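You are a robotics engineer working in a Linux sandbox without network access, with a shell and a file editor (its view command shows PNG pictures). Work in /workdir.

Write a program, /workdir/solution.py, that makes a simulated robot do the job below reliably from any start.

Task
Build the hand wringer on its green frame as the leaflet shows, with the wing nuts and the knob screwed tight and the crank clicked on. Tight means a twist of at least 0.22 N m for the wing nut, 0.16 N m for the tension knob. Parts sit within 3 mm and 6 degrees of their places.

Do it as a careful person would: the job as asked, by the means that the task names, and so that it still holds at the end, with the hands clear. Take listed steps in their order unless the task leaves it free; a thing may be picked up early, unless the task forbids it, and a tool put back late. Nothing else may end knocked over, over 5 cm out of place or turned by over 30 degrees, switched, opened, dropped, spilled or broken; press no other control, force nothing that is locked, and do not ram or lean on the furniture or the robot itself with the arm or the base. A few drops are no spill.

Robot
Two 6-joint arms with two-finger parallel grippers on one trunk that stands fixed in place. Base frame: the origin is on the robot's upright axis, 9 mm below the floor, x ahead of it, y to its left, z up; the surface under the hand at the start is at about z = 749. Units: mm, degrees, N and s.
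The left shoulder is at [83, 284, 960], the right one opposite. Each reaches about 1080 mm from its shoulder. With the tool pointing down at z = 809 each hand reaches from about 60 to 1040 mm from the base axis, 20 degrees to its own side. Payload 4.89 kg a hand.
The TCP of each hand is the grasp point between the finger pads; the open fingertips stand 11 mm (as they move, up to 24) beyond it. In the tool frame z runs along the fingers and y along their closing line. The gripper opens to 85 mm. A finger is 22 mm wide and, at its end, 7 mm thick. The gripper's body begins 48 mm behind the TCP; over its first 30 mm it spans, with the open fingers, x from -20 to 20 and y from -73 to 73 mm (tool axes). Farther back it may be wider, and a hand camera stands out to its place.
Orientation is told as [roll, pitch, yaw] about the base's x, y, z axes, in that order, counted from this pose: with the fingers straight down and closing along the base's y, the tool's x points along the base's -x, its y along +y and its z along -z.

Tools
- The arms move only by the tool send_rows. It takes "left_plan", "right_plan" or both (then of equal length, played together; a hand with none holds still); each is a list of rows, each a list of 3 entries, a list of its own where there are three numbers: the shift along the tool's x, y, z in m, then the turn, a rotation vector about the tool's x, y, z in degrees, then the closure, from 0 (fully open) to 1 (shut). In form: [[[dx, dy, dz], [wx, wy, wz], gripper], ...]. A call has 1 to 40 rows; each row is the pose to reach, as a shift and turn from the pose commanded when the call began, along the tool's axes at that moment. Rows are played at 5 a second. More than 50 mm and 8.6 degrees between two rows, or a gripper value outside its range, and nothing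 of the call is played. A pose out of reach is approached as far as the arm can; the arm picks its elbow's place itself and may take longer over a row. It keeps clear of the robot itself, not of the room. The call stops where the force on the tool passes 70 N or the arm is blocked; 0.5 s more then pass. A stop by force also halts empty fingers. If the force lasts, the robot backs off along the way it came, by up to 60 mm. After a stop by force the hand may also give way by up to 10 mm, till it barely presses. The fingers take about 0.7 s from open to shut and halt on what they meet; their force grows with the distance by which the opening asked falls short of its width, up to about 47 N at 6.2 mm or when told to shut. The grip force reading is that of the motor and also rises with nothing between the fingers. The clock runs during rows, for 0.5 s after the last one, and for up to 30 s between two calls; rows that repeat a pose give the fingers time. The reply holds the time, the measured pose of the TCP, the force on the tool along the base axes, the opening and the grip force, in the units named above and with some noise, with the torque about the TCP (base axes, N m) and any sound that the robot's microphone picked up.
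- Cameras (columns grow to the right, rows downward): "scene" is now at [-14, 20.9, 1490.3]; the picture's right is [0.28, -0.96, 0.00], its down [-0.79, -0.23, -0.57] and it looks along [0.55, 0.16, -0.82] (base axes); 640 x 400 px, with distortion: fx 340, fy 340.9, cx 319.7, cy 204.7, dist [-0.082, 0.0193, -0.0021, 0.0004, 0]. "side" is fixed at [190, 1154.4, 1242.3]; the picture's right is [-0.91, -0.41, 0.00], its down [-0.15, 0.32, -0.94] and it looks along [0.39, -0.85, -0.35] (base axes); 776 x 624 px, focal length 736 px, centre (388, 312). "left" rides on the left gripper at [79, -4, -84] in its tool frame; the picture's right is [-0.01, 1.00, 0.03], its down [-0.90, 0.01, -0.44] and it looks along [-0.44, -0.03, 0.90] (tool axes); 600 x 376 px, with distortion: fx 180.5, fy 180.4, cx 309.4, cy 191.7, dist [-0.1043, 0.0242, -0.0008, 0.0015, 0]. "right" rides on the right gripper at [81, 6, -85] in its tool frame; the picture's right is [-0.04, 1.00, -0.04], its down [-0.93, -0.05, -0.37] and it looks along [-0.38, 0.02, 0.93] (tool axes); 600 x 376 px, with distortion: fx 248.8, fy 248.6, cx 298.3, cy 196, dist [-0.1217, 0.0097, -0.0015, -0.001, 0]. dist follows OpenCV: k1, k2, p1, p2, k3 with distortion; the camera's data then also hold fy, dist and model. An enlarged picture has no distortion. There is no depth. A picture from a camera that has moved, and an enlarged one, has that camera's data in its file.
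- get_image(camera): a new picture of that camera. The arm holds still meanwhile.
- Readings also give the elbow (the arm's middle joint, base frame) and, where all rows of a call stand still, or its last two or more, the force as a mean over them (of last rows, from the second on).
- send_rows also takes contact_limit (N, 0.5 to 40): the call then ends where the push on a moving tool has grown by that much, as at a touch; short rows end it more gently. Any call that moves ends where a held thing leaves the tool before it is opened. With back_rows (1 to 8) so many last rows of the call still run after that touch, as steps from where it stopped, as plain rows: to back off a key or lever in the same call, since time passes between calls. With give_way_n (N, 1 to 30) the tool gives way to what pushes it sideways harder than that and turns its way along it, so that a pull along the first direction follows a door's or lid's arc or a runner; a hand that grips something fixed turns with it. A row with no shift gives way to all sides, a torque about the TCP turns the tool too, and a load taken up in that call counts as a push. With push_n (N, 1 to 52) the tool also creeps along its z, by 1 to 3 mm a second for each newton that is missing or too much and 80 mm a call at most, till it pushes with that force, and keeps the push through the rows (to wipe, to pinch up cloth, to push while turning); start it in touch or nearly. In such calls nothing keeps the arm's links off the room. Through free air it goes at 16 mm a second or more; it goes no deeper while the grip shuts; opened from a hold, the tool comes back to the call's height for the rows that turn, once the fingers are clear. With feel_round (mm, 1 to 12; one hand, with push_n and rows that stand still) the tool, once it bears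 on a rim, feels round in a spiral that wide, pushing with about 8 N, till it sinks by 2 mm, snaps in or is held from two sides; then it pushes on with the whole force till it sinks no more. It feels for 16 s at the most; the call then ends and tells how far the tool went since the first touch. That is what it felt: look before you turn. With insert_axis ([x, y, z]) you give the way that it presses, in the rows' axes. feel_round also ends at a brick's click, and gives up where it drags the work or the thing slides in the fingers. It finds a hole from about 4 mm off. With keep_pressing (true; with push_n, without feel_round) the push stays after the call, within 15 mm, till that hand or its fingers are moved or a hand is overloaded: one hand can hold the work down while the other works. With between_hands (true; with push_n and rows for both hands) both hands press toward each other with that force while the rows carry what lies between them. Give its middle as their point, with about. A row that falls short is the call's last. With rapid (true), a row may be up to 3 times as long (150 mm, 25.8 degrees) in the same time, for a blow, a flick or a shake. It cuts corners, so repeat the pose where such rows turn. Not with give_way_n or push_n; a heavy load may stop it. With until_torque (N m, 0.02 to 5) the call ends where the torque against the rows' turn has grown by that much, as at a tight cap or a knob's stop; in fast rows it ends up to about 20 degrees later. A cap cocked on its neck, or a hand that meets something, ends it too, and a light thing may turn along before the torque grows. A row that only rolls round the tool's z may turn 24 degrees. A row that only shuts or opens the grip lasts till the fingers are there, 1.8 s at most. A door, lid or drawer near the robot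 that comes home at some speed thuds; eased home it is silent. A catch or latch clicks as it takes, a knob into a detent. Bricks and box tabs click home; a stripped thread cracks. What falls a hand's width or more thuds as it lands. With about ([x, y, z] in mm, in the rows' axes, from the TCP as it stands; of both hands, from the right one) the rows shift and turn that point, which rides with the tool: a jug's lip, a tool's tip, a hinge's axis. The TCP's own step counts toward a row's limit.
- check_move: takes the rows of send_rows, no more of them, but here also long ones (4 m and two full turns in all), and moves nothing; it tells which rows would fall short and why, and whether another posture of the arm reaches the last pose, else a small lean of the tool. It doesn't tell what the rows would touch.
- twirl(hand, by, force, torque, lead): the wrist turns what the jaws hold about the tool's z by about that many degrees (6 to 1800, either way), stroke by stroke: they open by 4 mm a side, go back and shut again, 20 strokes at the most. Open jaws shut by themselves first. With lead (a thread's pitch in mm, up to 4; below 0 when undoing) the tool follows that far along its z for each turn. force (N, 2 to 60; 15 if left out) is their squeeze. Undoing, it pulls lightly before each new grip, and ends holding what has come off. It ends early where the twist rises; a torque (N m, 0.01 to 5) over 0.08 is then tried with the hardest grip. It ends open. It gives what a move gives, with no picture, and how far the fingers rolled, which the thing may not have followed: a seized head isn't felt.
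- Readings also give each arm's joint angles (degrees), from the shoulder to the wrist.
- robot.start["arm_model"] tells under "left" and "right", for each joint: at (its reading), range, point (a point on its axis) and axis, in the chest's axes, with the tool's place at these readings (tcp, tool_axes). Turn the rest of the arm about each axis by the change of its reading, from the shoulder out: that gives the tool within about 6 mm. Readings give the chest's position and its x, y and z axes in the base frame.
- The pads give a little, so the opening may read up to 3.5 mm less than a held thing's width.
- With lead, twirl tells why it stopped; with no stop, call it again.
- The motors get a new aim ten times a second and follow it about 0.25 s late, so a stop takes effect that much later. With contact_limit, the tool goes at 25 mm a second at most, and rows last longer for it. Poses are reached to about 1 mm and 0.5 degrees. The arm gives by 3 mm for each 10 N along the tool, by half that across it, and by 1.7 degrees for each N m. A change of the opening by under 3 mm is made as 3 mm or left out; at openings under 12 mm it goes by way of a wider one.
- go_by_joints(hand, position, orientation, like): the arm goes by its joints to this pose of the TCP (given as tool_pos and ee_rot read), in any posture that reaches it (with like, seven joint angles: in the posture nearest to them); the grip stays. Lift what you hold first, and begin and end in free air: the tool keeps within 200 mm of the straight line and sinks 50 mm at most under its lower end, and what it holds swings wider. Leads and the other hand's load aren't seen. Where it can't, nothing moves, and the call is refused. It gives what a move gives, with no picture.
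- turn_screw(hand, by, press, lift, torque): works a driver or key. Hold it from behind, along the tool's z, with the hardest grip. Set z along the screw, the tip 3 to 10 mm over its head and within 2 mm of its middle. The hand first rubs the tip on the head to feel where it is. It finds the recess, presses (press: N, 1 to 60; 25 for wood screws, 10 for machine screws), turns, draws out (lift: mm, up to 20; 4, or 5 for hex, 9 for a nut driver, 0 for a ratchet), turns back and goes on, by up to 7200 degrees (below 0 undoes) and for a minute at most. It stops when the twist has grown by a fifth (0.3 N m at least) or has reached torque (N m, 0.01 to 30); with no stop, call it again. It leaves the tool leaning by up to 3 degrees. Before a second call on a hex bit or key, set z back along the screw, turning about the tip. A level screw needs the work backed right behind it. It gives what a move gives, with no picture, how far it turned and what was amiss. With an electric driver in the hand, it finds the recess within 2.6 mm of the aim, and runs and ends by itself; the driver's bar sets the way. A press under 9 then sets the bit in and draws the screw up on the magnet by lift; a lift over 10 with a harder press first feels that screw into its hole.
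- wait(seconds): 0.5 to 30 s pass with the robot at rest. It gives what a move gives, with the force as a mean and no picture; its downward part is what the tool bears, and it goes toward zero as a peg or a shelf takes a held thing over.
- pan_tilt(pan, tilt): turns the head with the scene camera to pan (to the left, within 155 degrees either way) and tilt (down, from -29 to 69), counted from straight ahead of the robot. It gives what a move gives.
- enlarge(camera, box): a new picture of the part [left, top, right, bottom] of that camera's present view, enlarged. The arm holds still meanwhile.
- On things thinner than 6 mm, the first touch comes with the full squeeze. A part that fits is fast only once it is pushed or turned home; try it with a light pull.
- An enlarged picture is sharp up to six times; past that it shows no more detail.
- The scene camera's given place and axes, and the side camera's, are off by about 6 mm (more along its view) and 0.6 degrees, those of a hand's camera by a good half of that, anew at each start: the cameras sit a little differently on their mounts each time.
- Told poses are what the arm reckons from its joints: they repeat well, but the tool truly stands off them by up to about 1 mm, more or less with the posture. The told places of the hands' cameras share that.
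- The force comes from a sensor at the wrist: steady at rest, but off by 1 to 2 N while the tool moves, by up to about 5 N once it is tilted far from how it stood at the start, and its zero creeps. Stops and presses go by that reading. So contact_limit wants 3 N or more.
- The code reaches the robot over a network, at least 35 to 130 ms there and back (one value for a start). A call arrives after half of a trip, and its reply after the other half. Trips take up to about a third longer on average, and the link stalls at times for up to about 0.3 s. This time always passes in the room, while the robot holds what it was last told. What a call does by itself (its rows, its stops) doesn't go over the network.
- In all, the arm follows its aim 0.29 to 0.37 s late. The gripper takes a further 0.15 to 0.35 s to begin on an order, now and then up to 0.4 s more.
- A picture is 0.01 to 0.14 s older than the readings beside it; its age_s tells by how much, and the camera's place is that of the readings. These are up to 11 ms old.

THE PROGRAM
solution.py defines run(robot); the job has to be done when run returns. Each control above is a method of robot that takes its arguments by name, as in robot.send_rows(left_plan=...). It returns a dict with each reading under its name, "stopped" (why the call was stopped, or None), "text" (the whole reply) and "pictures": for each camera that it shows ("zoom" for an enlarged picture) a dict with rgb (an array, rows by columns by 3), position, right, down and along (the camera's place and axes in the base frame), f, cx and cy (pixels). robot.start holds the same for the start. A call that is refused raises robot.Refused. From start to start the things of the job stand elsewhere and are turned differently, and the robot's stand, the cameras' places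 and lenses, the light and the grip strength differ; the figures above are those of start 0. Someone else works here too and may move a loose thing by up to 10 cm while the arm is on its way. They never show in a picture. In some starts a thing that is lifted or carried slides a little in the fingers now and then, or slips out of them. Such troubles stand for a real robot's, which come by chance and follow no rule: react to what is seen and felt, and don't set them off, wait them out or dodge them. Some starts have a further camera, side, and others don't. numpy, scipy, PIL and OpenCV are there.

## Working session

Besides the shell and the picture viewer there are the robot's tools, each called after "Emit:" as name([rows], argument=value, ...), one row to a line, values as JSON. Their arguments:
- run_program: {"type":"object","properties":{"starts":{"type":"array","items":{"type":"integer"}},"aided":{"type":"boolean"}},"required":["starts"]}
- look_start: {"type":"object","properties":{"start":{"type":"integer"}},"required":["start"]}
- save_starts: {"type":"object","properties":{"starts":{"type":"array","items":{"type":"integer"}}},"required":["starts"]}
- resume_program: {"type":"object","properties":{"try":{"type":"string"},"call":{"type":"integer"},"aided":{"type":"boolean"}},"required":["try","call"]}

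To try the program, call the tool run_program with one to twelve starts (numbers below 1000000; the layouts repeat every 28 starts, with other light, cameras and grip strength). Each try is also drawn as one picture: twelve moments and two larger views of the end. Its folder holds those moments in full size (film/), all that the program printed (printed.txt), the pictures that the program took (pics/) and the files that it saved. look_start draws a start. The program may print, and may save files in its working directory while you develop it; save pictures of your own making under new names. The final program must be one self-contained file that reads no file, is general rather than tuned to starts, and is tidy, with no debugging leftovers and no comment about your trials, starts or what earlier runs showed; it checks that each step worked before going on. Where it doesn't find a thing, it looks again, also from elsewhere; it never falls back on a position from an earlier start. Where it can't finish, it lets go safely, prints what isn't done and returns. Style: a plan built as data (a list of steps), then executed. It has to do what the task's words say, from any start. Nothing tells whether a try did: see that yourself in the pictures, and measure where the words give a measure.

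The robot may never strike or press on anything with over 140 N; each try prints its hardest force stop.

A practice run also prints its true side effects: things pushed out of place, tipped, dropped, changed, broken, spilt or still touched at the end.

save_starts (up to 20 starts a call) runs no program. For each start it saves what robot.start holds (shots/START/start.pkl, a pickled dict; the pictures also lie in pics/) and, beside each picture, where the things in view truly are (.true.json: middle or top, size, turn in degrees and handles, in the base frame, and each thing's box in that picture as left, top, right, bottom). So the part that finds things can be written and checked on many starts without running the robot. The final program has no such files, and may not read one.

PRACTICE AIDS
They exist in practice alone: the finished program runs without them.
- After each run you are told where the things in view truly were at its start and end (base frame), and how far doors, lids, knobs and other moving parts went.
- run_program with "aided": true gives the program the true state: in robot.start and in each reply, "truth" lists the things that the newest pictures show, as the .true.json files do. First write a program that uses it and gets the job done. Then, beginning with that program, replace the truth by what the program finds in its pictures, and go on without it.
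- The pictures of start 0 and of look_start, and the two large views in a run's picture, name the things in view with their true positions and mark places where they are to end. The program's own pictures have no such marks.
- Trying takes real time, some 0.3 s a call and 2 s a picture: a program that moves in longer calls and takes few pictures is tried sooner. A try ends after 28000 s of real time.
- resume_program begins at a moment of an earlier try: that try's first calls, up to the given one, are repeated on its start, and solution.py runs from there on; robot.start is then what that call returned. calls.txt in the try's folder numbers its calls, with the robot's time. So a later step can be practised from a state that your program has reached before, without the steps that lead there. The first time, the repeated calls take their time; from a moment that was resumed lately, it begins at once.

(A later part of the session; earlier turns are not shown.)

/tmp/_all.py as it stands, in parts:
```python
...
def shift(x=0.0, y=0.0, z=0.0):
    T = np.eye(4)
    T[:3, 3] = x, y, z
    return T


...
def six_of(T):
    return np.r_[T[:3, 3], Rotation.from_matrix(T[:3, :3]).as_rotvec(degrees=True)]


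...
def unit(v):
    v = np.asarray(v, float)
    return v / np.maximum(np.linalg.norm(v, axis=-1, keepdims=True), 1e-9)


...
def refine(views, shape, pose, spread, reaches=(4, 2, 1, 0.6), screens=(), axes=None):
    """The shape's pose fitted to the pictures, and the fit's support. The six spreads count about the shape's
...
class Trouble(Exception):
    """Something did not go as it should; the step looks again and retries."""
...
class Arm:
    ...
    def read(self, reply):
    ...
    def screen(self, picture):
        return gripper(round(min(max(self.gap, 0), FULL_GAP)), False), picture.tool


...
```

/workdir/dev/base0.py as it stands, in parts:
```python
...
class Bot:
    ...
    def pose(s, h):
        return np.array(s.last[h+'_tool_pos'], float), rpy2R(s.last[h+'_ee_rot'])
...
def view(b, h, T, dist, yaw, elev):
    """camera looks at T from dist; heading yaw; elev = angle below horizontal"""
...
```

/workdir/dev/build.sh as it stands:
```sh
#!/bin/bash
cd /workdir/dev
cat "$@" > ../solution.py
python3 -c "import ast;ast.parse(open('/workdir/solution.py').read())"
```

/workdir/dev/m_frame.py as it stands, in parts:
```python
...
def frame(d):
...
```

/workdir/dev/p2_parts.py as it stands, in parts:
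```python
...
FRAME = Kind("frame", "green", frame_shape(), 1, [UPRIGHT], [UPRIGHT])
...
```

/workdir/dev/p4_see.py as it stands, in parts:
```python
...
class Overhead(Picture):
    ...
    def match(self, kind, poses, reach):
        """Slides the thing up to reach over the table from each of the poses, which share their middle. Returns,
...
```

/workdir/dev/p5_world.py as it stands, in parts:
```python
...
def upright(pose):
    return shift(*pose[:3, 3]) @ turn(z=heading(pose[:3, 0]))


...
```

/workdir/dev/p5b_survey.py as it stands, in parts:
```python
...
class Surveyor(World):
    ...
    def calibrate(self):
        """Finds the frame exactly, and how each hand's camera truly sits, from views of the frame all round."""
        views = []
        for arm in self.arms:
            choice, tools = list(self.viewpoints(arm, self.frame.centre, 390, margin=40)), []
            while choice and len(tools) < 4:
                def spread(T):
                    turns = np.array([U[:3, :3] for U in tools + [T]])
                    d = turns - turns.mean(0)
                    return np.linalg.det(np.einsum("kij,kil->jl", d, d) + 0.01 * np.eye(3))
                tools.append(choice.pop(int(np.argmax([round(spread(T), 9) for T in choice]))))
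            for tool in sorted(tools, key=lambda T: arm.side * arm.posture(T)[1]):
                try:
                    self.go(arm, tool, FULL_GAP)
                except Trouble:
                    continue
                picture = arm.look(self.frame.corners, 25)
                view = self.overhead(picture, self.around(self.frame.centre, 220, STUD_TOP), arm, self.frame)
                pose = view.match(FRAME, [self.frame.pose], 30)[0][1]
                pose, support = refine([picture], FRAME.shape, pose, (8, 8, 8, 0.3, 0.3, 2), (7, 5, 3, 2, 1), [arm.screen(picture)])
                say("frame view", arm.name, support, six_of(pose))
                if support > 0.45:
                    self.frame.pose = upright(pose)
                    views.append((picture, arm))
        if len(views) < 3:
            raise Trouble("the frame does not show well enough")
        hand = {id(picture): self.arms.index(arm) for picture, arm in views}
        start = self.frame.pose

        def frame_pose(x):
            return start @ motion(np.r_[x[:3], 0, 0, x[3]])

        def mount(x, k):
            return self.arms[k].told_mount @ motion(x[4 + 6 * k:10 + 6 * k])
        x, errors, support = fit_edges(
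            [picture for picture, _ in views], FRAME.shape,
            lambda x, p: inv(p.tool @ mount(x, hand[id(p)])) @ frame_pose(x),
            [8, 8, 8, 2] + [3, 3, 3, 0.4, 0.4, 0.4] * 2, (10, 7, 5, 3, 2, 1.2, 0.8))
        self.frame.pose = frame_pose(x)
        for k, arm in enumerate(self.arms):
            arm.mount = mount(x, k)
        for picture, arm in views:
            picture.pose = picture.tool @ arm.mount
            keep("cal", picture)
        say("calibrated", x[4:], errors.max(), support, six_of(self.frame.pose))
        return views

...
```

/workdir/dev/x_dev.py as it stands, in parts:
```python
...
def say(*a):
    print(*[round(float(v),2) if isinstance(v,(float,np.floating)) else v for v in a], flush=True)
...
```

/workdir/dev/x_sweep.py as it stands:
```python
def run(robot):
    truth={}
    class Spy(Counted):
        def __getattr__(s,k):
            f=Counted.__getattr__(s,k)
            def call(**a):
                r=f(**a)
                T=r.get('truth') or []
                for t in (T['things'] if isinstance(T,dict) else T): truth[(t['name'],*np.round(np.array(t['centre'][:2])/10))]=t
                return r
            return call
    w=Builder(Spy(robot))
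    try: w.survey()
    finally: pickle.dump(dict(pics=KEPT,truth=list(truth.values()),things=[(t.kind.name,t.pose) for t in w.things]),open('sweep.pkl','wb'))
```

Emit:
run_program(starts=[113], aided=true)

```text
start 113: the program crashed; ended at 73 s after 24 calls; force stops 0; side effects: none; picture: runs/018_start113/film.png
truly, at the start (base frame, mm): drip pan middle [634.0, 144.0, 743.0], turned -75.0 degrees; pale bearing block middle [495.0, 325.0, 743.0], turned 81.0 degrees; dark bearing block middle [671.0, -85.0, 749.0], turned 41.0 degrees; coil spring middle [869.0, 153.0, 746.0], turned -150.0 degrees; feed board middle [821.0, -130.0, 738.0], turned 66.0 degrees; pale bearing block middle [675.0, -416.0, 743.0], turned -54.0 degrees; dark bearing block middle [571.0, -90.0, 749.0], turned -167.0 degrees; coil spring middle [637.0, -520.0, 746.0], turned 110.0 degrees; feed board middle [714.0, 288.0, 738.0], turned -176.0 degrees; grey roller middle [652.0, 429.0, 763.0], turned 125.0 degrees; white roller middle [598.0, 489.0, 763.0], turned 125.0 degrees; pressure bar middle [786.0, -313.0, 738.0], turned -176.0 degrees; top bridge middle [558.0, 79.0, 742.0], turned -80.0 degrees; gear guard middle [497.0, 259.0, 786.0], turned -31.0 degrees; wing nut middle [786.0, -446.0, 741.0], turned -117.0 degrees; wing nut middle [528.0, -237.0, 741.0], turned 77.0 degrees
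truly, at the end (base frame, mm): drip pan middle [634.0, 144.0, 743.0], turned -75.0 degrees; pale bearing block middle [495.0, 325.0, 743.0], turned 81.0 degrees; dark bearing block middle [671.0, -85.0, 749.0], turned 41.0 degrees; coil spring middle [869.0, 153.0, 746.0], turned -150.0 degrees; feed board middle [821.0, -130.0, 738.0], turned 66.0 degrees; pale bearing block middle [675.0, -416.0, 743.0], turned -54.0 degrees; dark bearing block middle [571.0, -90.0, 749.0], turned -167.0 degrees; coil spring middle [637.0, -520.0, 746.0], turned 110.0 degrees; feed board middle [714.0, 288.0, 738.0], turned -176.0 degrees; grey roller middle [652.0, 429.0, 763.0], turned 125.0 degrees; white roller middle [598.0, 489.0, 763.0], turned 125.0 degrees; pressure bar middle [786.0, -313.0, 738.0], turned -176.0 degrees; top bridge middle [558.0, 79.0, 742.0], turned -80.0 degrees; gear guard middle [497.0, 259.0, 786.0], turned -31.0 degrees; wing nut middle [786.0, -446.0, 741.0], turned -117.0 degrees; wing nut middle [528.0, -237.0, 741.0], turned 77.0 degrees
frame view left 0.33 [734.26  54.57 733.48  -0.1   -0.52   5.19]
frame view left 0.21 [707.66  71.84 746.78   0.16   0.22   6.89]
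frame view left 0.26 [741.91  59.07 733.56  -0.01  -1.22   6.67]
frame view left 0.44 [738.19  46.82 739.88  -0.11  -0.22   4.57]
frame view right 0.29 [713.03  36.08 746.04  -0.11  -0.1    6.01]
frame view right 0.36 [733.71  52.93 734.29  -0.01  -0.17   6.74]
frame view right 0.54 [738.78  57.35 740.3   -0.26  -0.14   6.44]
frame view right 0.82 [743.2   57.33 732.26   0.09   0.03   6.56]
Traceback (most recent call last):
  File "solution.py", line 1423, in run
    try: w.survey()
         ~~~~~~~~^^
  File "solution.py", line 1127, in survey
    shots = self.calibrate()
  File "solution.py", line 1090, in calibrate
    raise Trouble("the frame does not show well enough")
<run_path>.Trouble: the frame does not show well enough
```

```bash
cd /workdir/dev; python3 - <<'E'
s=open('p5b_survey.py').read()
a=s.index("                pose = view.match(FRAME"); b=s.index("        hand = {id(picture)")
s=s[:a]+'''                pose, ray = view.match(FRAME, [self.frame.pose], 30)[0][1], unit(self.frame.centre - picture.pose[:3, 3])
                for depth in (0,) if best > 0.7 else (0, -10, 10, -20, 20):
                    fit, support = refine([picture], FRAME.shape, shift(*ray * depth) @ pose, (8, 8, 8, 0.2, 0.2, 2),
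                                          (8, 6, 4, 3, 2, 1), [arm.screen(picture)])
                    if support > best:
                        self.frame.pose, best = upright(fit), support
                say("frame view", arm.name, support, best, six_of(self.frame.pose))
                views.append((picture, arm))
'''+s[b:]
s=s.replace('''        views = []
        for arm in self.arms:
            choice''','''        views, best = [], 0.45
        for arm in self.arms:
            choice''')
s=s.replace('''        self.frame.pose = frame_pose(x)
''','''        if support < 0.55:
            raise Trouble("the frame does not show well enough")
        self.frame.pose = frame_pose(x)
''')
open('p5b_survey.py','w').write(s)
E
./build.sh $(cat PARTS) x_dev.py x_sweep.py
```

```text
(no output)
```

Emit:
run_program(starts=[113,114,115,116,117,118,119,120,121,122,123,124], aided=true)

```text
start 113: the program ran to its end; ended at 88 s after 36 calls; force stops 0; side effects: none; picture: runs/019_start113/film.png
truly, at the start (base frame, mm): drip pan middle [634.0, 144.0, 743.0], turned -75.0 degrees; pale bearing block middle [495.0, 325.0, 743.0], turned 81.0 degrees; dark bearing block middle [671.0, -85.0, 749.0], turned 41.0 degrees; coil spring middle [869.0, 153.0, 746.0], turned -150.0 degrees; feed board middle [821.0, -130.0, 738.0], turned 66.0 degrees; pale bearing block middle [675.0, -416.0, 743.0], turned -54.0 degrees; dark bearing block middle [571.0, -90.0, 749.0], turned -167.0 degrees; coil spring middle [637.0, -520.0, 746.0], turned 110.0 degrees; feed board middle [714.0, 288.0, 738.0], turned -176.0 degrees; grey roller middle [652.0, 429.0, 763.0], turned 125.0 degrees; white roller middle [598.0, 489.0, 763.0], turned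 125.0 degrees; pressure bar middle [786.0, -313.0, 738.0], turned -176.0 degrees; top bridge middle [558.0, 79.0, 742.0], turned -80.0 degrees; gear guard middle [497.0, 259.0, 786.0], turned -31.0 degrees; wing nut middle [786.0, -446.0, 741.0], turned -117.0 degrees; wing nut middle [528.0, -237.0, 741.0], turned 77.0 degrees
truly, at the end (base frame, mm): drip pan middle [634.0, 144.0, 743.0], turned -75.0 degrees; pale bearing block middle [495.0, 325.0, 743.0], turned 81.0 degrees; dark bearing block middle [671.0, -85.0, 749.0], turned 41.0 degrees; coil spring middle [869.0, 153.0, 746.0], turned -150.0 degrees; feed board middle [821.0, -130.0, 738.0], turned 66.0 degrees; pale bearing block middle [675.0, -416.0, 743.0], turned -54.0 degrees; dark bearing block middle [571.0, -90.0, 749.0], turned -167.0 degrees; coil spring middle [637.0, -520.0, 746.0], turned 110.0 degrees; feed board middle [714.0, 288.0, 738.0], turned -176.0 degrees; grey roller middle [652.0, 429.0, 763.0], turned 125.0 degrees; white roller middle [598.0, 489.0, 763.0], turned 125.0 degrees; pressure bar middle [786.0, -313.0, 738.0], turned -176.0 degrees; top bridge middle [558.0, 79.0, 742.0], turned -80.0 degrees; gear guard middle [497.0, 259.0, 786.0], turned -31.0 degrees; wing nut middle [786.0, -446.0, 741.0], turned -117.0 degrees; wing nut middle [528.0, -237.0, 741.0], turned 77.0 degrees
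frame view left 0.39 0.45 [709.72  53.79 744.99   0.     0.     6.04]
frame view left 0.28 0.45 [709.72  53.79 744.99   0.     0.     6.04]
frame view left 0.84 0.85 [747.32  58.13 726.8    0.     0.     6.46]
frame view left 0.79 0.85 [747.32  58.13 726.8    0.     0.     6.46]
frame view right 0.9 0.9 [751.74  54.59 730.77   0.     0.     6.56]
frame view right 0.91 0.91 [751.11  54.68 732.58   0.     0.     6.49]
frame view right 0.88 0.91 [751.11  54.68 732.58   0.     0.     6.49]
frame view right 0.81 0.91 [751.11  54.68 732.58   0.     0.     6.49]
calibrated [-1.88 -0.29 -4.27 -0.26  0.19 -0.08  3.41  1.49  3.22  0.01 -0.01 -0.06] 0.43 0.82 [748.18  58.17 730.84   0.     0.     6.6 ]

start 114: the program ran to its end; ended at 83 s after 35 calls; force stops 0; side effects: none; picture: runs/019_start114/film.png
truly, at the start (base frame, mm): drip pan middle [656.0, 209.0, 753.0], turned -123.0 degrees; pale bearing block middle [620.0, 356.0, 753.0], turned -69.0 degrees; dark bearing block middle [402.0, 174.0, 759.0], turned -119.0 degrees; coil spring middle [301.0, -265.0, 756.0], turned 150.0 degrees; feed board middle [519.0, -131.0, 748.0], turned 12.0 degrees; pale bearing block middle [327.0, 7.0, 753.0], turned -143.0 degrees; dark bearing block middle [538.0, 67.0, 759.0], turned 130.0 degrees; coil spring middle [293.0, -83.0, 756.0], turned 124.0 degrees; feed board middle [489.0, -239.0, 748.0], turned 179.0 degrees; grey roller middle [611.0, 592.0, 773.0], turned 91.0 degrees; white roller middle [600.0, 672.0, 773.0], turned 91.0 degrees; pressure bar middle [582.0, 446.0, 748.0], turned -14.0 degrees; top bridge middle [311.0, 188.0, 752.0], turned -89.0 degrees; gear guard middle [486.0, 397.0, 796.0], turned -104.0 degrees; wing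 nut middle [422.0, -322.0, 751.0], turned 65.0 degrees; wing nut middle [440.0, 274.0, 751.0], turned -41.0 degrees
truly, at the end (base frame, mm): drip pan middle [656.0, 209.0, 753.0], turned -123.0 degrees; pale bearing block middle [620.0, 356.0, 753.0], turned -69.0 degrees; dark bearing block middle [402.0, 174.0, 759.0], turned -119.0 degrees; coil spring middle [301.0, -265.0, 756.0], turned 150.0 degrees; feed board middle [519.0, -131.0, 748.0], turned 12.0 degrees; pale bearing block middle [327.0, 7.0, 753.0], turned -143.0 degrees; dark bearing block middle [538.0, 67.0, 759.0], turned 130.0 degrees; coil spring middle [293.0, -83.0, 756.0], turned 124.0 degrees; feed board middle [489.0, -239.0, 748.0], turned 179.0 degrees; grey roller middle [611.0, 592.0, 773.0], turned 91.0 degrees; white roller middle [600.0, 672.0, 773.0], turned 91.0 degrees; pressure bar middle [582.0, 446.0, 748.0], turned -14.0 degrees; top bridge middle [311.0, 188.0, 752.0], turned -89.0 degrees; gear guard middle [486.0, 397.0, 796.0], turned -104.0 degrees; wing nut middle [422.0, -322.0, 751.0], turned 65.0 degrees; wing nut middle [440.0, 274.0, 751.0], turned -41.0 degrees
frame view left 0.78 0.78 [536.98 217.74 739.73   0.     0.    -2.25]
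frame view left 0.87 0.87 [540.68 213.17 740.74   0.     0.    -2.3 ]
frame view left 0.84 0.87 [540.68 213.17 740.74   0.     0.    -2.3 ]
frame view left 0.84 0.87 [540.68 213.17 740.74   0.     0.    -2.3 ]
frame view right 0.88 0.88 [540.14 217.32 742.91   0.     0.    -2.69]
frame view right 0.88 0.88 [541.13 217.03 744.35   0.     0.    -2.68]
frame view right 0.89 0.89 [541.35 214.4  743.79   0.     0.    -2.59]
calibrated [ 0.23 -1.26 -1.51 -0.13  0.28  0.23  0.53 -0.62  1.82  0.18  0.19 -0.23] 0.41 0.85 [539.88 216.16 741.4    0.     0.    -2.37]

start 115: the program ran to its end; ended at 91 s after 36 calls; force stops 0; side effects: none; picture: runs/019_start115/film.png
truly, at the start (base frame, mm): drip pan middle [489.0, 112.0, 748.0], turned 98.0 degrees; pale bearing block middle [647.0, 363.0, 749.0], turned -135.0 degrees; dark bearing block middle [618.0, -83.0, 754.0], turned -19.0 degrees; coil spring middle [370.0, -363.0, 751.0], turned 18.0 degrees; feed board middle [582.0, -194.0, 743.0], turned -9.0 degrees; pale bearing block middle [336.0, -43.0, 749.0], turned -142.0 degrees; dark bearing block middle [355.0, -146.0, 754.0], turned -43.0 degrees; coil spring middle [395.0, -231.0, 751.0], turned 116.0 degrees; feed board middle [520.0, -265.0, 743.0], turned -11.0 degrees; grey roller middle [679.0, 473.0, 768.0], turned 75.0 degrees; white roller middle [682.0, 555.0, 768.0], turned 74.0 degrees; pressure bar middle [674.0, 198.0, 743.0], turned 95.0 degrees; top bridge middle [372.0, 162.0, 747.0], turned -98.0 degrees; gear guard middle [484.0, 397.0, 791.0], turned -139.0 degrees; wing nut middle [485.0, 536.0, 746.0], turned 6.0 degrees; wing nut middle [433.0, 8.0, 746.0], turned 97.0 degrees
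truly, at the end (base frame, mm): drip pan middle [489.0, 112.0, 748.0], turned 98.0 degrees; pale bearing block middle [647.0, 363.0, 749.0], turned -135.0 degrees; dark bearing block middle [618.0, -83.0, 754.0], turned -19.0 degrees; coil spring middle [370.0, -363.0, 751.0], turned 18.0 degrees; feed board middle [582.0, -194.0, 743.0], turned -9.0 degrees; pale bearing block middle [336.0, -43.0, 749.0], turned -142.0 degrees; dark bearing block middle [355.0, -146.0, 754.0], turned -43.0 degrees; coil spring middle [395.0, -231.0, 751.0], turned 116.0 degrees; feed board middle [520.0, -265.0, 743.0], turned -11.0 degrees; grey roller middle [679.0, 473.0, 768.0], turned 75.0 degrees; white roller middle [682.0, 555.0, 768.0], turned 74.0 degrees; pressure bar middle [674.0, 198.0, 743.0], turned 95.0 degrees; top bridge middle [372.0, 162.0, 747.0], turned -98.0 degrees; gear guard middle [484.0, 397.0, 791.0], turned -139.0 degrees; wing nut middle [485.0, 536.0, 746.0], turned 6.0 degrees; wing nut middle [433.0, 8.0, 746.0], turned 97.0 degrees
frame view left 0.81 0.81 [583.8  164.5  743.08   0.     0.    -3.74]
frame view left 0.89 0.89 [580.53 162.3  744.22   0.     0.    -3.65]
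frame view left 0.89 0.89 [580.53 162.3  744.22   0.     0.    -3.65]
frame view left 0.88 0.89 [580.53 162.3  744.22   0.     0.    -3.65]
frame view right 0.8 0.89 [580.53 162.3  744.22   0.     0.    -3.65]
frame view right 0.81 0.89 [580.53 162.3  744.22   0.     0.    -3.65]
frame view right 0.89 0.89 [584.27 164.31 731.88   0.     0.    -3.71]
calibrated [ 1.38 -4.29  5.81 -0.04  0.04  0.26 -2.2   2.29 -5.42  0.25 -0.05  0.21] 0.4 0.85 [582.16 161.77 737.06   0.     0.    -3.91]

start 116: the program ran to its end; ended at 77 s after 33 calls; force stops 0; side effects: none; picture: runs/019_start116/film.png
truly, at the start (base frame, mm): drip pan middle [448.0, 164.0, 758.0], turned -106.0 degrees; pale bearing block middle [355.0, 509.0, 758.0], turned -123.0 degrees; dark bearing block middle [376.0, -91.0, 764.0], turned 20.0 degrees; coil spring middle [340.0, 2.0, 761.0], turned 130.0 degrees; feed board middle [518.0, -214.0, 753.0], turned 165.0 degrees; pale bearing block middle [683.0, 94.0, 758.0], turned 149.0 degrees; dark bearing block middle [744.0, 283.0, 764.0], turned 68.0 degrees; coil spring middle [648.0, -42.0, 761.0], turned -151.0 degrees; feed board middle [479.0, -347.0, 753.0], turned 164.0 degrees; grey roller middle [608.0, 635.0, 777.0], turned -94.0 degrees; white roller middle [613.0, 554.0, 777.0], turned -94.0 degrees; pressure bar middle [591.0, 431.0, 753.0], turned 15.0 degrees; top bridge middle [342.0, 156.0, 757.0], turned -91.0 degrees; gear guard middle [432.0, 316.0, 801.0], turned -23.0 degrees; wing nut middle [487.0, -2.0, 756.0], turned -151.0 degrees; wing nut middle [493.0, 59.0, 756.0], turned -31.0 degrees
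truly, at the end (base frame, mm): drip pan middle [448.0, 164.0, 758.0], turned -106.0 degrees; pale bearing block middle [355.0, 509.0, 758.0], turned -123.0 degrees; dark bearing block middle [376.0, -91.0, 764.0], turned 20.0 degrees; coil spring middle [340.0, 2.0, 761.0], turned 130.0 degrees; feed board middle [518.0, -214.0, 753.0], turned 165.0 degrees; pale bearing block middle [683.0, 94.0, 758.0], turned 149.0 degrees; dark bearing block middle [744.0, 283.0, 764.0], turned 68.0 degrees; coil spring middle [648.0, -42.0, 761.0], turned -151.0 degrees; feed board middle [479.0, -347.0, 753.0], turned 164.0 degrees; grey roller middle [608.0, 635.0, 777.0], turned -94.0 degrees; white roller middle [613.0, 554.0, 777.0], turned -94.0 degrees; pressure bar middle [591.0, 431.0, 753.0], turned 15.0 degrees; top bridge middle [342.0, 156.0, 757.0], turned -91.0 degrees; gear guard middle [432.0, 316.0, 801.0], turned -23.0 degrees; wing nut middle [487.0, -2.0, 756.0], turned -151.0 degrees; wing nut middle [493.0, 59.0, 756.0], turned -31.0 degrees
frame view left 0.86 0.89 [581.69 169.56 743.78   0.     0.    -1.36]
frame view left 0.89 0.89 [581.69 169.56 743.78   0.     0.    -1.36]
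frame view left 0.87 0.89 [581.69 169.56 743.78   0.     0.    -1.36]
frame view right 0.88 0.89 [581.69 169.56 743.78   0.     0.    -1.36]
frame view right 0.84 0.89 [581.69 169.56 743.78   0.     0.    -1.36]
frame view right 0.88 0.89 [581.69 169.56 743.78   0.     0.    -1.36]
calibrated [-1.03  1.04 -2.64  0.2   0.32  0.01 -3.46 -2.43  0.04  0.37  0.18 -0.02] 0.42 0.86 [581.96 169.33 746.74   0.     0.    -1.11]

start 117: the program ran to its end; ended at 77 s after 34 calls; force stops 0; side effects: none; picture: runs/019_start117/film.png
truly, at the start (base frame, mm): drip pan middle [466.0, 215.0, 757.0], turned 92.0 degrees; pale bearing block middle [315.0, -352.0, 757.0], turned -33.0 degrees; dark bearing block middle [381.0, -20.0, 763.0], turned -30.0 degrees; coil spring middle [384.0, -139.0, 760.0], turned 46.0 degrees; feed board middle [565.0, -168.0, 752.0], turned 6.0 degrees; pale bearing block middle [669.0, 55.0, 757.0], turned -14.0 degrees; dark bearing block middle [556.0, 347.0, 763.0], turned -16.0 degrees; coil spring middle [449.0, 70.0, 760.0], turned -21.0 degrees; feed board middle [719.0, 362.0, 752.0], turned 146.0 degrees; grey roller middle [456.0, 583.0, 777.0], turned -91.0 degrees; white roller middle [472.0, 504.0, 777.0], turned -91.0 degrees; pressure bar middle [497.0, -313.0, 752.0], turned 172.0 degrees; top bridge middle [356.0, 155.0, 756.0], turned -94.0 degrees; gear guard middle [361.0, 357.0, 800.0], turned 159.0 degrees; wing nut middle [413.0, -107.0, 755.0], turned -170.0 degrees; wing nut middle [309.0, -79.0, 755.0], turned 6.0 degrees
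truly, at the end (base frame, mm): drip pan middle [466.0, 215.0, 757.0], turned 92.0 degrees; pale bearing block middle [315.0, -352.0, 757.0], turned -33.0 degrees; dark bearing block middle [381.0, -20.0, 763.0], turned -30.0 degrees; coil spring middle [384.0, -139.0, 760.0], turned 46.0 degrees; feed board middle [565.0, -168.0, 752.0], turned 6.0 degrees; pale bearing block middle [669.0, 55.0, 757.0], turned -14.0 degrees; dark bearing block middle [556.0, 347.0, 763.0], turned -16.0 degrees; coil spring middle [449.0, 70.0, 760.0], turned -21.0 degrees; feed board middle [719.0, 362.0, 752.0], turned 146.0 degrees; grey roller middle [456.0, 583.0, 777.0], turned -91.0 degrees; white roller middle [472.0, 504.0, 777.0], turned -91.0 degrees; pressure bar middle [497.0, -313.0, 752.0], turned 172.0 degrees; top bridge middle [356.0, 155.0, 756.0], turned -94.0 degrees; gear guard middle [361.0, 357.0, 800.0], turned 159.0 degrees; wing nut middle [413.0, -107.0, 755.0], turned -170.0 degrees; wing nut middle [309.0, -79.0, 755.0], turned 6.0 degrees
frame view left 0.83 0.83 [572.56 139.27 752.14   0.     0.    -4.39]
frame view left 0.86 0.86 [569.25 133.35 752.58   0.     0.    -4.38]
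frame view left 0.8 0.86 [569.25 133.35 752.58   0.     0.    -4.38]
frame view right 0.88 0.88 [570.27 132.84 748.75   0.     0.    -4.45]
frame view right 0.86 0.88 [570.27 132.84 748.75   0.     0.    -4.45]
frame view right 0.87 0.88 [570.27 132.84 748.75   0.     0.    -4.45]
frame view right 0.85 0.88 [570.27 132.84 748.75   0.     0.    -4.45]
calibrated [ 2.   -2.44  6.94 -0.35  0.12  0.03 -0.99 -3.78  1.2  -0.08 -0.25 -0.05] 0.41 0.84 [572.5  136.17 745.33   0.     0.    -4.43]

start 118: the program ran to its end; ended at 80 s after 34 calls; force stops 0; side effects: none; picture: runs/019_start118/film.png
truly, at the start (base frame, mm): drip pan middle [477.0, 152.0, 756.0], turned 106.0 degrees; pale bearing block middle [366.0, 74.0, 756.0], turned 138.0 degrees; dark bearing block middle [633.0, 22.0, 762.0], turned 115.0 degrees; coil spring middle [315.0, 549.0, 759.0], turned 44.0 degrees; feed board middle [483.0, -82.0, 751.0], turned 4.0 degrees; pale bearing block middle [450.0, 340.0, 756.0], turned 7.0 degrees; dark bearing block middle [413.0, 29.0, 762.0], turned 153.0 degrees; coil spring middle [663.0, -27.0, 759.0], turned 43.0 degrees; feed board middle [531.0, 448.0, 751.0], turned -17.0 degrees; grey roller middle [518.0, 581.0, 775.0], turned 111.0 degrees; white roller middle [480.0, 652.0, 775.0], turned 111.0 degrees; pressure bar middle [621.0, -225.0, 751.0], turned 59.0 degrees; top bridge middle [329.0, 250.0, 755.0], turned -93.0 degrees; gear guard middle [346.0, 417.0, 799.0], turned -141.0 degrees; wing nut middle [444.0, -233.0, 754.0], turned -19.0 degrees; wing nut middle [325.0, -31.0, 754.0], turned 39.0 degrees
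truly, at the end (base frame, mm): drip pan middle [477.0, 152.0, 756.0], turned 106.0 degrees; pale bearing block middle [366.0, 74.0, 756.0], turned 138.0 degrees; dark bearing block middle [633.0, 22.0, 762.0], turned 115.0 degrees; coil spring middle [315.0, 549.0, 759.0], turned 44.0 degrees; feed board middle [483.0, -82.0, 751.0], turned 4.0 degrees; pale bearing block middle [450.0, 340.0, 756.0], turned 7.0 degrees; dark bearing block middle [413.0, 29.0, 762.0], turned 153.0 degrees; coil spring middle [663.0, -27.0, 759.0], turned 43.0 degrees; feed board middle [531.0, 448.0, 751.0], turned -17.0 degrees; grey roller middle [518.0, 581.0, 775.0], turned 111.0 degrees; white roller middle [480.0, 652.0, 775.0], turned 111.0 degrees; pressure bar middle [621.0, -225.0, 751.0], turned 59.0 degrees; top bridge middle [329.0, 250.0, 755.0], turned -93.0 degrees; gear guard middle [346.0, 417.0, 799.0], turned -141.0 degrees; wing nut middle [444.0, -233.0, 754.0], turned -19.0 degrees; wing nut middle [325.0, -31.0, 754.0], turned 39.0 degrees
frame view left 0.7 0.7 [551.74 227.2  739.9    0.     0.     4.99]
frame view left 0.86 0.86 [548.7  222.69 740.42   0.     0.     4.97]
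frame view left 0.77 0.86 [548.7  222.69 740.42   0.     0.     4.97]
frame view left 0.77 0.86 [548.7  222.69 740.42   0.     0.     4.97]
frame view right 0.88 0.88 [550.21 222.04 741.55   0.     0.     5.29]
frame view right 0.85 0.88 [550.21 222.04 741.55   0.     0.     5.29]
frame view right 0.92 0.92 [551.28 227.76 742.49   0.     0.     5.37]
calibrated [ 1.16  0.51 -1.73 -0.46  0.23 -0.4  -4.26  0.48 -0.29 -0.11  0.16 -0.07] 0.56 0.82 [552.1  224.9  742.91   0.     0.     5.43]

start 119: the program ran to its end; ended at 82 s after 35 calls; force stops 0; side effects: none; picture: runs/019_start119/film.png
truly, at the start (base frame, mm): drip pan middle [608.0, 129.0, 755.0], turned -94.0 degrees; pale bearing block middle [791.0, -33.0, 756.0], turned 98.0 degrees; dark bearing block middle [519.0, 475.0, 761.0], turned -43.0 degrees; coil spring middle [653.0, 243.0, 758.0], turned -65.0 degrees; feed board middle [738.0, 345.0, 750.0], turned -167.0 degrees; pale bearing block middle [506.0, -105.0, 756.0], turned -171.0 degrees; dark bearing block middle [741.0, -40.0, 761.0], turned -162.0 degrees; coil spring middle [617.0, 3.0, 758.0], turned 33.0 degrees; feed board middle [530.0, 196.0, 750.0], turned -87.0 degrees; grey roller middle [742.0, 471.0, 775.0], turned 68.0 degrees; white roller middle [762.0, 549.0, 775.0], turned 68.0 degrees; pressure bar middle [707.0, -206.0, 750.0], turned 168.0 degrees; top bridge middle [689.0, -333.0, 754.0], turned -12.0 degrees; gear guard middle [527.0, 379.0, 798.0], turned 111.0 degrees; wing nut middle [669.0, 131.0, 753.0], turned 47.0 degrees; wing nut middle [463.0, -333.0, 753.0], turned -149.0 degrees
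truly, at the end (base frame, mm): drip pan middle [608.0, 129.0, 755.0], turned -94.0 degrees; pale bearing block middle [791.0, -33.0, 756.0], turned 98.0 degrees; dark bearing block middle [519.0, 475.0, 761.0], turned -43.0 degrees; coil spring middle [653.0, 243.0, 758.0], turned -65.0 degrees; feed board middle [738.0, 345.0, 750.0], turned -167.0 degrees; pale bearing block middle [506.0, -105.0, 756.0], turned -171.0 degrees; dark bearing block middle [741.0, -40.0, 761.0], turned -162.0 degrees; coil spring middle [617.0, 3.0, 758.0], turned 33.0 degrees; feed board middle [530.0, 196.0, 750.0], turned -87.0 degrees; grey roller middle [742.0, 471.0, 775.0], turned 68.0 degrees; white roller middle [762.0, 549.0, 775.0], turned 68.0 degrees; pressure bar middle [707.0, -206.0, 750.0], turned 168.0 degrees; top bridge middle [689.0, -333.0, 754.0], turned -12.0 degrees; gear guard middle [527.0, 379.0, 798.0], turned 111.0 degrees; wing nut middle [669.0, 131.0, 753.0], turned 47.0 degrees; wing nut middle [463.0, -333.0, 753.0], turned -149.0 degrees
frame view left 0.77 0.77 [730.15 115.78 744.79   0.     0.    -4.35]
frame view left 0.81 0.81 [734.61 114.6  746.62   0.     0.    -4.19]
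frame view left 0.85 0.85 [739.28 120.89 744.85   0.     0.    -4.3 ]
frame view left 0.83 0.85 [739.28 120.89 744.85   0.     0.    -4.3 ]
frame view right 0.9 0.9 [732.59 116.96 745.2    0.     0.    -4.66]
frame view right 0.89 0.9 [732.59 116.96 745.2    0.     0.    -4.66]
frame view right 0.83 0.9 [732.59 116.96 745.2    0.     0.    -4.66]
frame view right 0.79 0.9 [732.59 116.96 745.2    0.     0.    -4.66]
calibrated [ 0.84 -7.11 -1.8  -0.28 -0.26 -0.13 -2.91  2.25  2.3   0.38  0.24 -0.36] 0.55 0.8 [734.55 119.43 744.07   0.     0.    -4.26]

start 120: the program ran to its end; ended at 85 s after 36 calls; force stops 0; side effects: none; picture: runs/019_start120/film.png
truly, at the start (base frame, mm): drip pan middle [543.0, 204.0, 759.0], turned -88.0 degrees; pale bearing block middle [422.0, -402.0, 760.0], turned -94.0 degrees; dark bearing block middle [460.0, -355.0, 765.0], turned 37.0 degrees; coil spring middle [509.0, 7.0, 762.0], turned -98.0 degrees; feed board middle [578.0, -276.0, 754.0], turned 20.0 degrees; pale bearing block middle [428.0, 392.0, 760.0], turned 79.0 degrees; dark bearing block middle [473.0, -4.0, 765.0], turned -165.0 degrees; coil spring middle [735.0, 11.0, 762.0], turned -13.0 degrees; feed board middle [633.0, 333.0, 754.0], turned 167.0 degrees; grey roller middle [636.0, 424.0, 779.0], turned 83.0 degrees; white roller middle [637.0, 505.0, 779.0], turned 83.0 degrees; pressure bar middle [647.0, -384.0, 754.0], turned 21.0 degrees; top bridge middle [433.0, 146.0, 758.0], turned -91.0 degrees; gear guard middle [739.0, 588.0, 802.0], turned 24.0 degrees; wing nut middle [413.0, -126.0, 757.0], turned -133.0 degrees; wing nut middle [447.0, 346.0, 757.0], turned 19.0 degrees
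truly, at the end (base frame, mm): drip pan middle [543.0, 204.0, 759.0], turned -88.0 degrees; pale bearing block middle [422.0, -402.0, 760.0], turned -94.0 degrees; dark bearing block middle [460.0, -355.0, 765.0], turned 37.0 degrees; coil spring middle [509.0, 7.0, 762.0], turned -98.0 degrees; feed board middle [578.0, -276.0, 754.0], turned 20.0 degrees; pale bearing block middle [428.0, 392.0, 760.0], turned 79.0 degrees; dark bearing block middle [473.0, -4.0, 765.0], turned -165.0 degrees; coil spring middle [735.0, 11.0, 762.0], turned -13.0 degrees; feed board middle [633.0, 333.0, 754.0], turned 167.0 degrees; grey roller middle [636.0, 424.0, 779.0], turned 83.0 degrees; white roller middle [637.0, 505.0, 779.0], turned 83.0 degrees; pressure bar middle [647.0, -384.0, 754.0], turned 21.0 degrees; top bridge middle [433.0, 146.0, 758.0], turned -91.0 degrees; gear guard middle [739.0, 588.0, 802.0], turned 24.0 degrees; wing nut middle [413.0, -126.0, 757.0], turned -133.0 degrees; wing nut middle [447.0, 346.0, 757.0], turned 19.0 degrees
frame view left 0.77 0.77 [628.69  94.75 744.16   0.     0.    -3.61]
frame view left 0.87 0.87 [630.16  99.76 744.06   0.     0.    -3.82]
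frame view left 0.84 0.87 [630.16  99.76 744.06   0.     0.    -3.82]
frame view left 0.8 0.87 [630.16  99.76 744.06   0.     0.    -3.82]
frame view right 0.87 0.87 [629.71  95.14 745.89   0.     0.    -3.68]
frame view right 0.87 0.87 [626.61  98.85 745.32   0.     0.    -3.77]
frame view right 0.9 0.9 [629.7  100.67 745.98   0.     0.    -3.61]
frame view right 0.87 0.9 [629.7  100.67 745.98   0.     0.    -3.61]
calibrated [-0.07  1.9  -4.12  0.13 -0.18 -0.2  -2.36  0.79 -2.49 -0.02 -0.07  0.09] 0.38 0.85 [629.52  98.01 748.41   0.     0.    -3.71]

start 121: the program ran to its end; ended at 74 s after 33 calls; force stops 0; side effects: none; picture: runs/019_start121/film.png
truly, at the start (base frame, mm): drip pan middle [709.0, 173.0, 756.0], turned -90.0 degrees; pale bearing block middle [564.0, 257.0, 756.0], turned -64.0 degrees; dark bearing block middle [679.0, -38.0, 762.0], turned 102.0 degrees; coil spring middle [604.0, -135.0, 759.0], turned -72.0 degrees; feed board middle [851.0, -229.0, 751.0], turned -174.0 degrees; pale bearing block middle [612.0, -42.0, 756.0], turned -64.0 degrees; dark bearing block middle [650.0, -218.0, 762.0], turned -162.0 degrees; coil spring middle [729.0, -115.0, 759.0], turned 165.0 degrees; feed board middle [855.0, 369.0, 751.0], turned -12.0 degrees; grey roller middle [729.0, 498.0, 776.0], turned 102.0 degrees; white roller middle [703.0, 574.0, 776.0], turned 102.0 degrees; pressure bar middle [897.0, -362.0, 751.0], turned 138.0 degrees; top bridge middle [580.0, 106.0, 755.0], turned -87.0 degrees; gear guard middle [582.0, 363.0, 799.0], turned -89.0 degrees; wing nut middle [732.0, -13.0, 754.0], turned -30.0 degrees; wing nut middle [682.0, -382.0, 754.0], turned 162.0 degrees
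truly, at the end (base frame, mm): drip pan middle [709.0, 173.0, 756.0], turned -90.0 degrees; pale bearing block middle [564.0, 257.0, 756.0], turned -64.0 degrees; dark bearing block middle [679.0, -38.0, 762.0], turned 102.0 degrees; coil spring middle [604.0, -135.0, 759.0], turned -72.0 degrees; feed board middle [851.0, -229.0, 751.0], turned -174.0 degrees; pale bearing block middle [612.0, -42.0, 756.0], turned -64.0 degrees; dark bearing block middle [650.0, -218.0, 762.0], turned -162.0 degrees; coil spring middle [729.0, -115.0, 759.0], turned 165.0 degrees; feed board middle [855.0, 369.0, 751.0], turned -12.0 degrees; grey roller middle [729.0, 498.0, 776.0], turned 102.0 degrees; white roller middle [703.0, 574.0, 776.0], turned 102.0 degrees; pressure bar middle [897.0, -362.0, 751.0], turned 138.0 degrees; top bridge middle [580.0, 106.0, 755.0], turned -87.0 degrees; gear guard middle [582.0, 363.0, 799.0], turned -89.0 degrees; wing nut middle [732.0, -13.0, 754.0], turned -30.0 degrees; wing nut middle [682.0, -382.0, 754.0], turned 162.0 degrees
frame view left 0.83 0.83 [805.08 118.36 744.12   0.     0.     3.66]
frame view left 0.86 0.86 [808.87 117.86 746.99   0.     0.     3.52]
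frame view left 0.87 0.87 [817.1  123.3  744.62   0.     0.     3.65]
frame view left 0.82 0.87 [817.1  123.3  744.62   0.     0.     3.65]
frame view right 0.88 0.88 [807.06 122.96 750.19   0.     0.     3.69]
frame view right 0.9 0.9 [808.04 125.61 750.05   0.     0.     3.83]
frame view right 0.91 0.91 [811.51 125.32 749.88   0.     0.     3.76]
calibrated [ 0.7  -2.17 -1.8   0.61 -0.1   0.49 -0.4  -2.99  4.11  0.29 -0.29  0.51] 0.52 0.86 [809.3  123.57 743.92   0.     0.     3.16]

start 122: the program ran to its end; ended at 77 s after 35 calls; force stops 0; side effects: none; picture: runs/019_start122/film.png
truly, at the start (base frame, mm): drip pan middle [593.0, 278.0, 752.0], turned -86.0 degrees; pale bearing block middle [460.0, -10.0, 752.0], turned 86.0 degrees; dark bearing block middle [618.0, 487.0, 758.0], turned -45.0 degrees; coil spring middle [546.0, 146.0, 755.0], turned -111.0 degrees; feed board middle [675.0, -89.0, 747.0], turned 8.0 degrees; pale bearing block middle [765.0, -181.0, 752.0], turned -119.0 degrees; dark bearing block middle [506.0, 590.0, 758.0], turned 155.0 degrees; coil spring middle [495.0, 73.0, 755.0], turned -86.0 degrees; feed board middle [657.0, -282.0, 747.0], turned -174.0 degrees; grey roller middle [764.0, 624.0, 772.0], turned 102.0 degrees; white roller middle [738.0, 701.0, 772.0], turned 102.0 degrees; pressure bar middle [767.0, 447.0, 747.0], turned -20.0 degrees; top bridge middle [483.0, 230.0, 751.0], turned -92.0 degrees; gear guard middle [496.0, 382.0, 795.0], turned -81.0 degrees; wing nut middle [653.0, 51.0, 750.0], turned 163.0 degrees; wing nut middle [467.0, -248.0, 750.0], turned -148.0 degrees
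truly, at the end (base frame, mm): drip pan middle [593.0, 278.0, 752.0], turned -86.0 degrees; pale bearing block middle [460.0, -10.0, 752.0], turned 86.0 degrees; dark bearing block middle [618.0, 487.0, 758.0], turned -45.0 degrees; coil spring middle [546.0, 146.0, 755.0], turned -111.0 degrees; feed board middle [675.0, -89.0, 747.0], turned 8.0 degrees; pale bearing block middle [765.0, -181.0, 752.0], turned -119.0 degrees; dark bearing block middle [506.0, 590.0, 758.0], turned 155.0 degrees; coil spring middle [495.0, 73.0, 755.0], turned -86.0 degrees; feed board middle [657.0, -282.0, 747.0], turned -174.0 degrees; grey roller middle [764.0, 624.0, 772.0], turned 102.0 degrees; white roller middle [738.0, 701.0, 772.0], turned 102.0 degrees; pressure bar middle [767.0, 447.0, 747.0], turned -20.0 degrees; top bridge middle [483.0, 230.0, 751.0], turned -92.0 degrees; gear guard middle [496.0, 382.0, 795.0], turned -81.0 degrees; wing nut middle [653.0, 51.0, 750.0], turned 163.0 degrees; wing nut middle [467.0, -248.0, 750.0], turned -148.0 degrees
frame view left 0.87 0.9 [701.72 261.66 736.24   0.     0.    -4.23]
frame view left 0.9 0.9 [701.72 261.66 736.24   0.     0.    -4.23]
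frame view left 0.9 0.9 [701.72 261.66 736.24   0.     0.    -4.23]
frame view left 0.87 0.9 [701.72 261.66 736.24   0.     0.    -4.23]
frame view right 0.89 0.9 [701.72 261.66 736.24   0.     0.    -4.23]
frame view right 0.87 0.9 [701.72 261.66 736.24   0.     0.    -4.23]
frame view right 0.88 0.9 [701.72 261.66 736.24   0.     0.    -4.23]
frame view right 0.84 0.9 [701.72 261.66 736.24   0.     0.    -4.23]
calibrated [  5.99  -0.74  -4.95  -0.16   0.15   0.45 -11.89   3.62  -4.86   0.27   1.81   1.15] 0.72 0.61 [706.06 256.11 741.28   0.     0.    -4.55]

start 123: the program ran to its end; ended at 83 s after 35 calls; force stops 0; side effects: none; picture: runs/019_start123/film.png
truly, at the start (base frame, mm): drip pan middle [479.0, 221.0, 756.0], turned 97.0 degrees; pale bearing block middle [479.0, -209.0, 756.0], turned -58.0 degrees; dark bearing block middle [495.0, 352.0, 762.0], turned 132.0 degrees; coil spring middle [685.0, 180.0, 759.0], turned -8.0 degrees; feed board middle [595.0, -114.0, 751.0], turned 7.0 degrees; pale bearing block middle [391.0, 77.0, 756.0], turned -42.0 degrees; dark bearing block middle [478.0, 34.0, 762.0], turned 115.0 degrees; coil spring middle [471.0, -307.0, 759.0], turned 14.0 degrees; feed board middle [619.0, -193.0, 751.0], turned 5.0 degrees; grey roller middle [559.0, 596.0, 776.0], turned 79.0 degrees; white roller middle [562.0, 677.0, 776.0], turned 78.0 degrees; pressure bar middle [623.0, 443.0, 751.0], turned -171.0 degrees; top bridge middle [364.0, 245.0, 755.0], turned -86.0 degrees; gear guard middle [448.0, 459.0, 799.0], turned -159.0 degrees; wing nut middle [357.0, 424.0, 754.0], turned -106.0 degrees; wing nut middle [545.0, 188.0, 753.0], turned 115.0 degrees
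truly, at the end (base frame, mm): drip pan middle [479.0, 221.0, 756.0], turned 97.0 degrees; pale bearing block middle [479.0, -209.0, 756.0], turned -58.0 degrees; dark bearing block middle [495.0, 352.0, 762.0], turned 132.0 degrees; coil spring middle [685.0, 180.0, 759.0], turned -8.0 degrees; feed board middle [595.0, -114.0, 751.0], turned 7.0 degrees; pale bearing block middle [391.0, 77.0, 756.0], turned -42.0 degrees; dark bearing block middle [478.0, 34.0, 762.0], turned 115.0 degrees; coil spring middle [471.0, -307.0, 759.0], turned 14.0 degrees; feed board middle [619.0, -193.0, 751.0], turned 5.0 degrees; grey roller middle [559.0, 596.0, 776.0], turned 79.0 degrees; white roller middle [562.0, 677.0, 776.0], turned 78.0 degrees; pressure bar middle [623.0, 443.0, 751.0], turned -171.0 degrees; top bridge middle [364.0, 245.0, 755.0], turned -86.0 degrees; gear guard middle [448.0, 459.0, 799.0], turned -159.0 degrees; wing nut middle [357.0, 424.0, 754.0], turned -106.0 degrees; wing nut middle [545.0, 188.0, 753.0], turned 115.0 degrees
frame view left 0.79 0.79 [598.58 227.86 749.46   0.     0.     2.08]
frame view left 0.89 0.89 [598.92 224.16 750.07   0.     0.     2.02]
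frame view left 0.82 0.89 [598.92 224.16 750.07   0.     0.     2.02]
frame view left 0.83 0.89 [598.92 224.16 750.07   0.     0.     2.02]
frame view right 0.85 0.89 [598.92 224.16 750.07   0.     0.     2.02]
frame view right 0.81 0.89 [598.92 224.16 750.07   0.     0.     2.02]
frame view right 0.83 0.89 [598.92 224.16 750.07   0.     0.     2.02]
calibrated [-0.68 -1.29  6.2   0.19  0.34 -0.15 -1.71 -4.13 -9.53 -0.11  0.07 -0.38] 0.62 0.81 [598.53 226.47 743.49   0.     0.     2.29]

start 124: the program ran to its end; ended at 77 s after 35 calls; force stops 0; side effects: none; picture: runs/019_start124/film.png
truly, at the start (base frame, mm): drip pan middle [546.0, 256.0, 761.0], turned -85.0 degrees; pale bearing block middle [395.0, -232.0, 761.0], turned -93.0 degrees; dark bearing block middle [531.0, 409.0, 767.0], turned 47.0 degrees; coil spring middle [507.0, -243.0, 764.0], turned -73.0 degrees; feed board middle [671.0, -135.0, 756.0], turned 6.0 degrees; pale bearing block middle [450.0, 40.0, 761.0], turned 83.0 degrees; dark bearing block middle [596.0, 478.0, 767.0], turned 40.0 degrees; coil spring middle [516.0, 110.0, 764.0], turned -11.0 degrees; feed board middle [637.0, -272.0, 756.0], turned -41.0 degrees; grey roller middle [683.0, 605.0, 780.0], turned 80.0 degrees; white roller middle [687.0, 685.0, 780.0], turned 80.0 degrees; pressure bar middle [748.0, 483.0, 756.0], turned 173.0 degrees; top bridge middle [443.0, 220.0, 760.0], turned -93.0 degrees; gear guard middle [770.0, 405.0, 804.0], turned 51.0 degrees; wing nut middle [456.0, -12.0, 759.0], turned 133.0 degrees; wing nut middle [530.0, 69.0, 759.0], turned -24.0 degrees
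truly, at the end (base frame, mm): drip pan middle [546.0, 256.0, 761.0], turned -85.0 degrees; pale bearing block middle [395.0, -232.0, 761.0], turned -93.0 degrees; dark bearing block middle [531.0, 409.0, 767.0], turned 47.0 degrees; coil spring middle [507.0, -243.0, 764.0], turned -73.0 degrees; feed board middle [671.0, -135.0, 756.0], turned 6.0 degrees; pale bearing block middle [450.0, 40.0, 761.0], turned 83.0 degrees; dark bearing block middle [596.0, 478.0, 767.0], turned 40.0 degrees; coil spring middle [516.0, 110.0, 764.0], turned -11.0 degrees; feed board middle [637.0, -272.0, 756.0], turned -41.0 degrees; grey roller middle [683.0, 605.0, 780.0], turned 80.0 degrees; white roller middle [687.0, 685.0, 780.0], turned 80.0 degrees; pressure bar middle [748.0, 483.0, 756.0], turned 173.0 degrees; top bridge middle [443.0, 220.0, 760.0], turned -93.0 degrees; gear guard middle [770.0, 405.0, 804.0], turned 51.0 degrees; wing nut middle [456.0, -12.0, 759.0], turned 133.0 degrees; wing nut middle [530.0, 69.0, 759.0], turned -24.0 degrees
frame view left 0.78 0.78 [658.46 228.6  752.31   0.     0.    -3.72]
frame view left 0.87 0.87 [670.71 224.53 751.18   0.     0.    -3.78]
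frame view left 0.85 0.87 [670.71 224.53 751.18   0.     0.    -3.78]
frame view left 0.89 0.89 [663.53 234.22 750.34   0.     0.    -3.77]
frame view right 0.91 0.91 [662.5  225.35 755.84   0.     0.    -3.77]
frame view right 0.91 0.91 [662.4  227.83 757.13   0.     0.    -3.88]
frame view right 0.9 0.91 [662.4  227.83 757.13   0.     0.    -3.88]
frame view right 0.89 0.91 [662.4  227.83 757.13   0.     0.    -3.88]
calibrated [ 2.71 -5.09 -1.24  0.06  0.15 -0.02 -0.8  -5.17  6.89 -0.21 -0.12 -0.43] 0.54 0.84 [665.12 228.47 749.6    0.     0.    -3.65]
```

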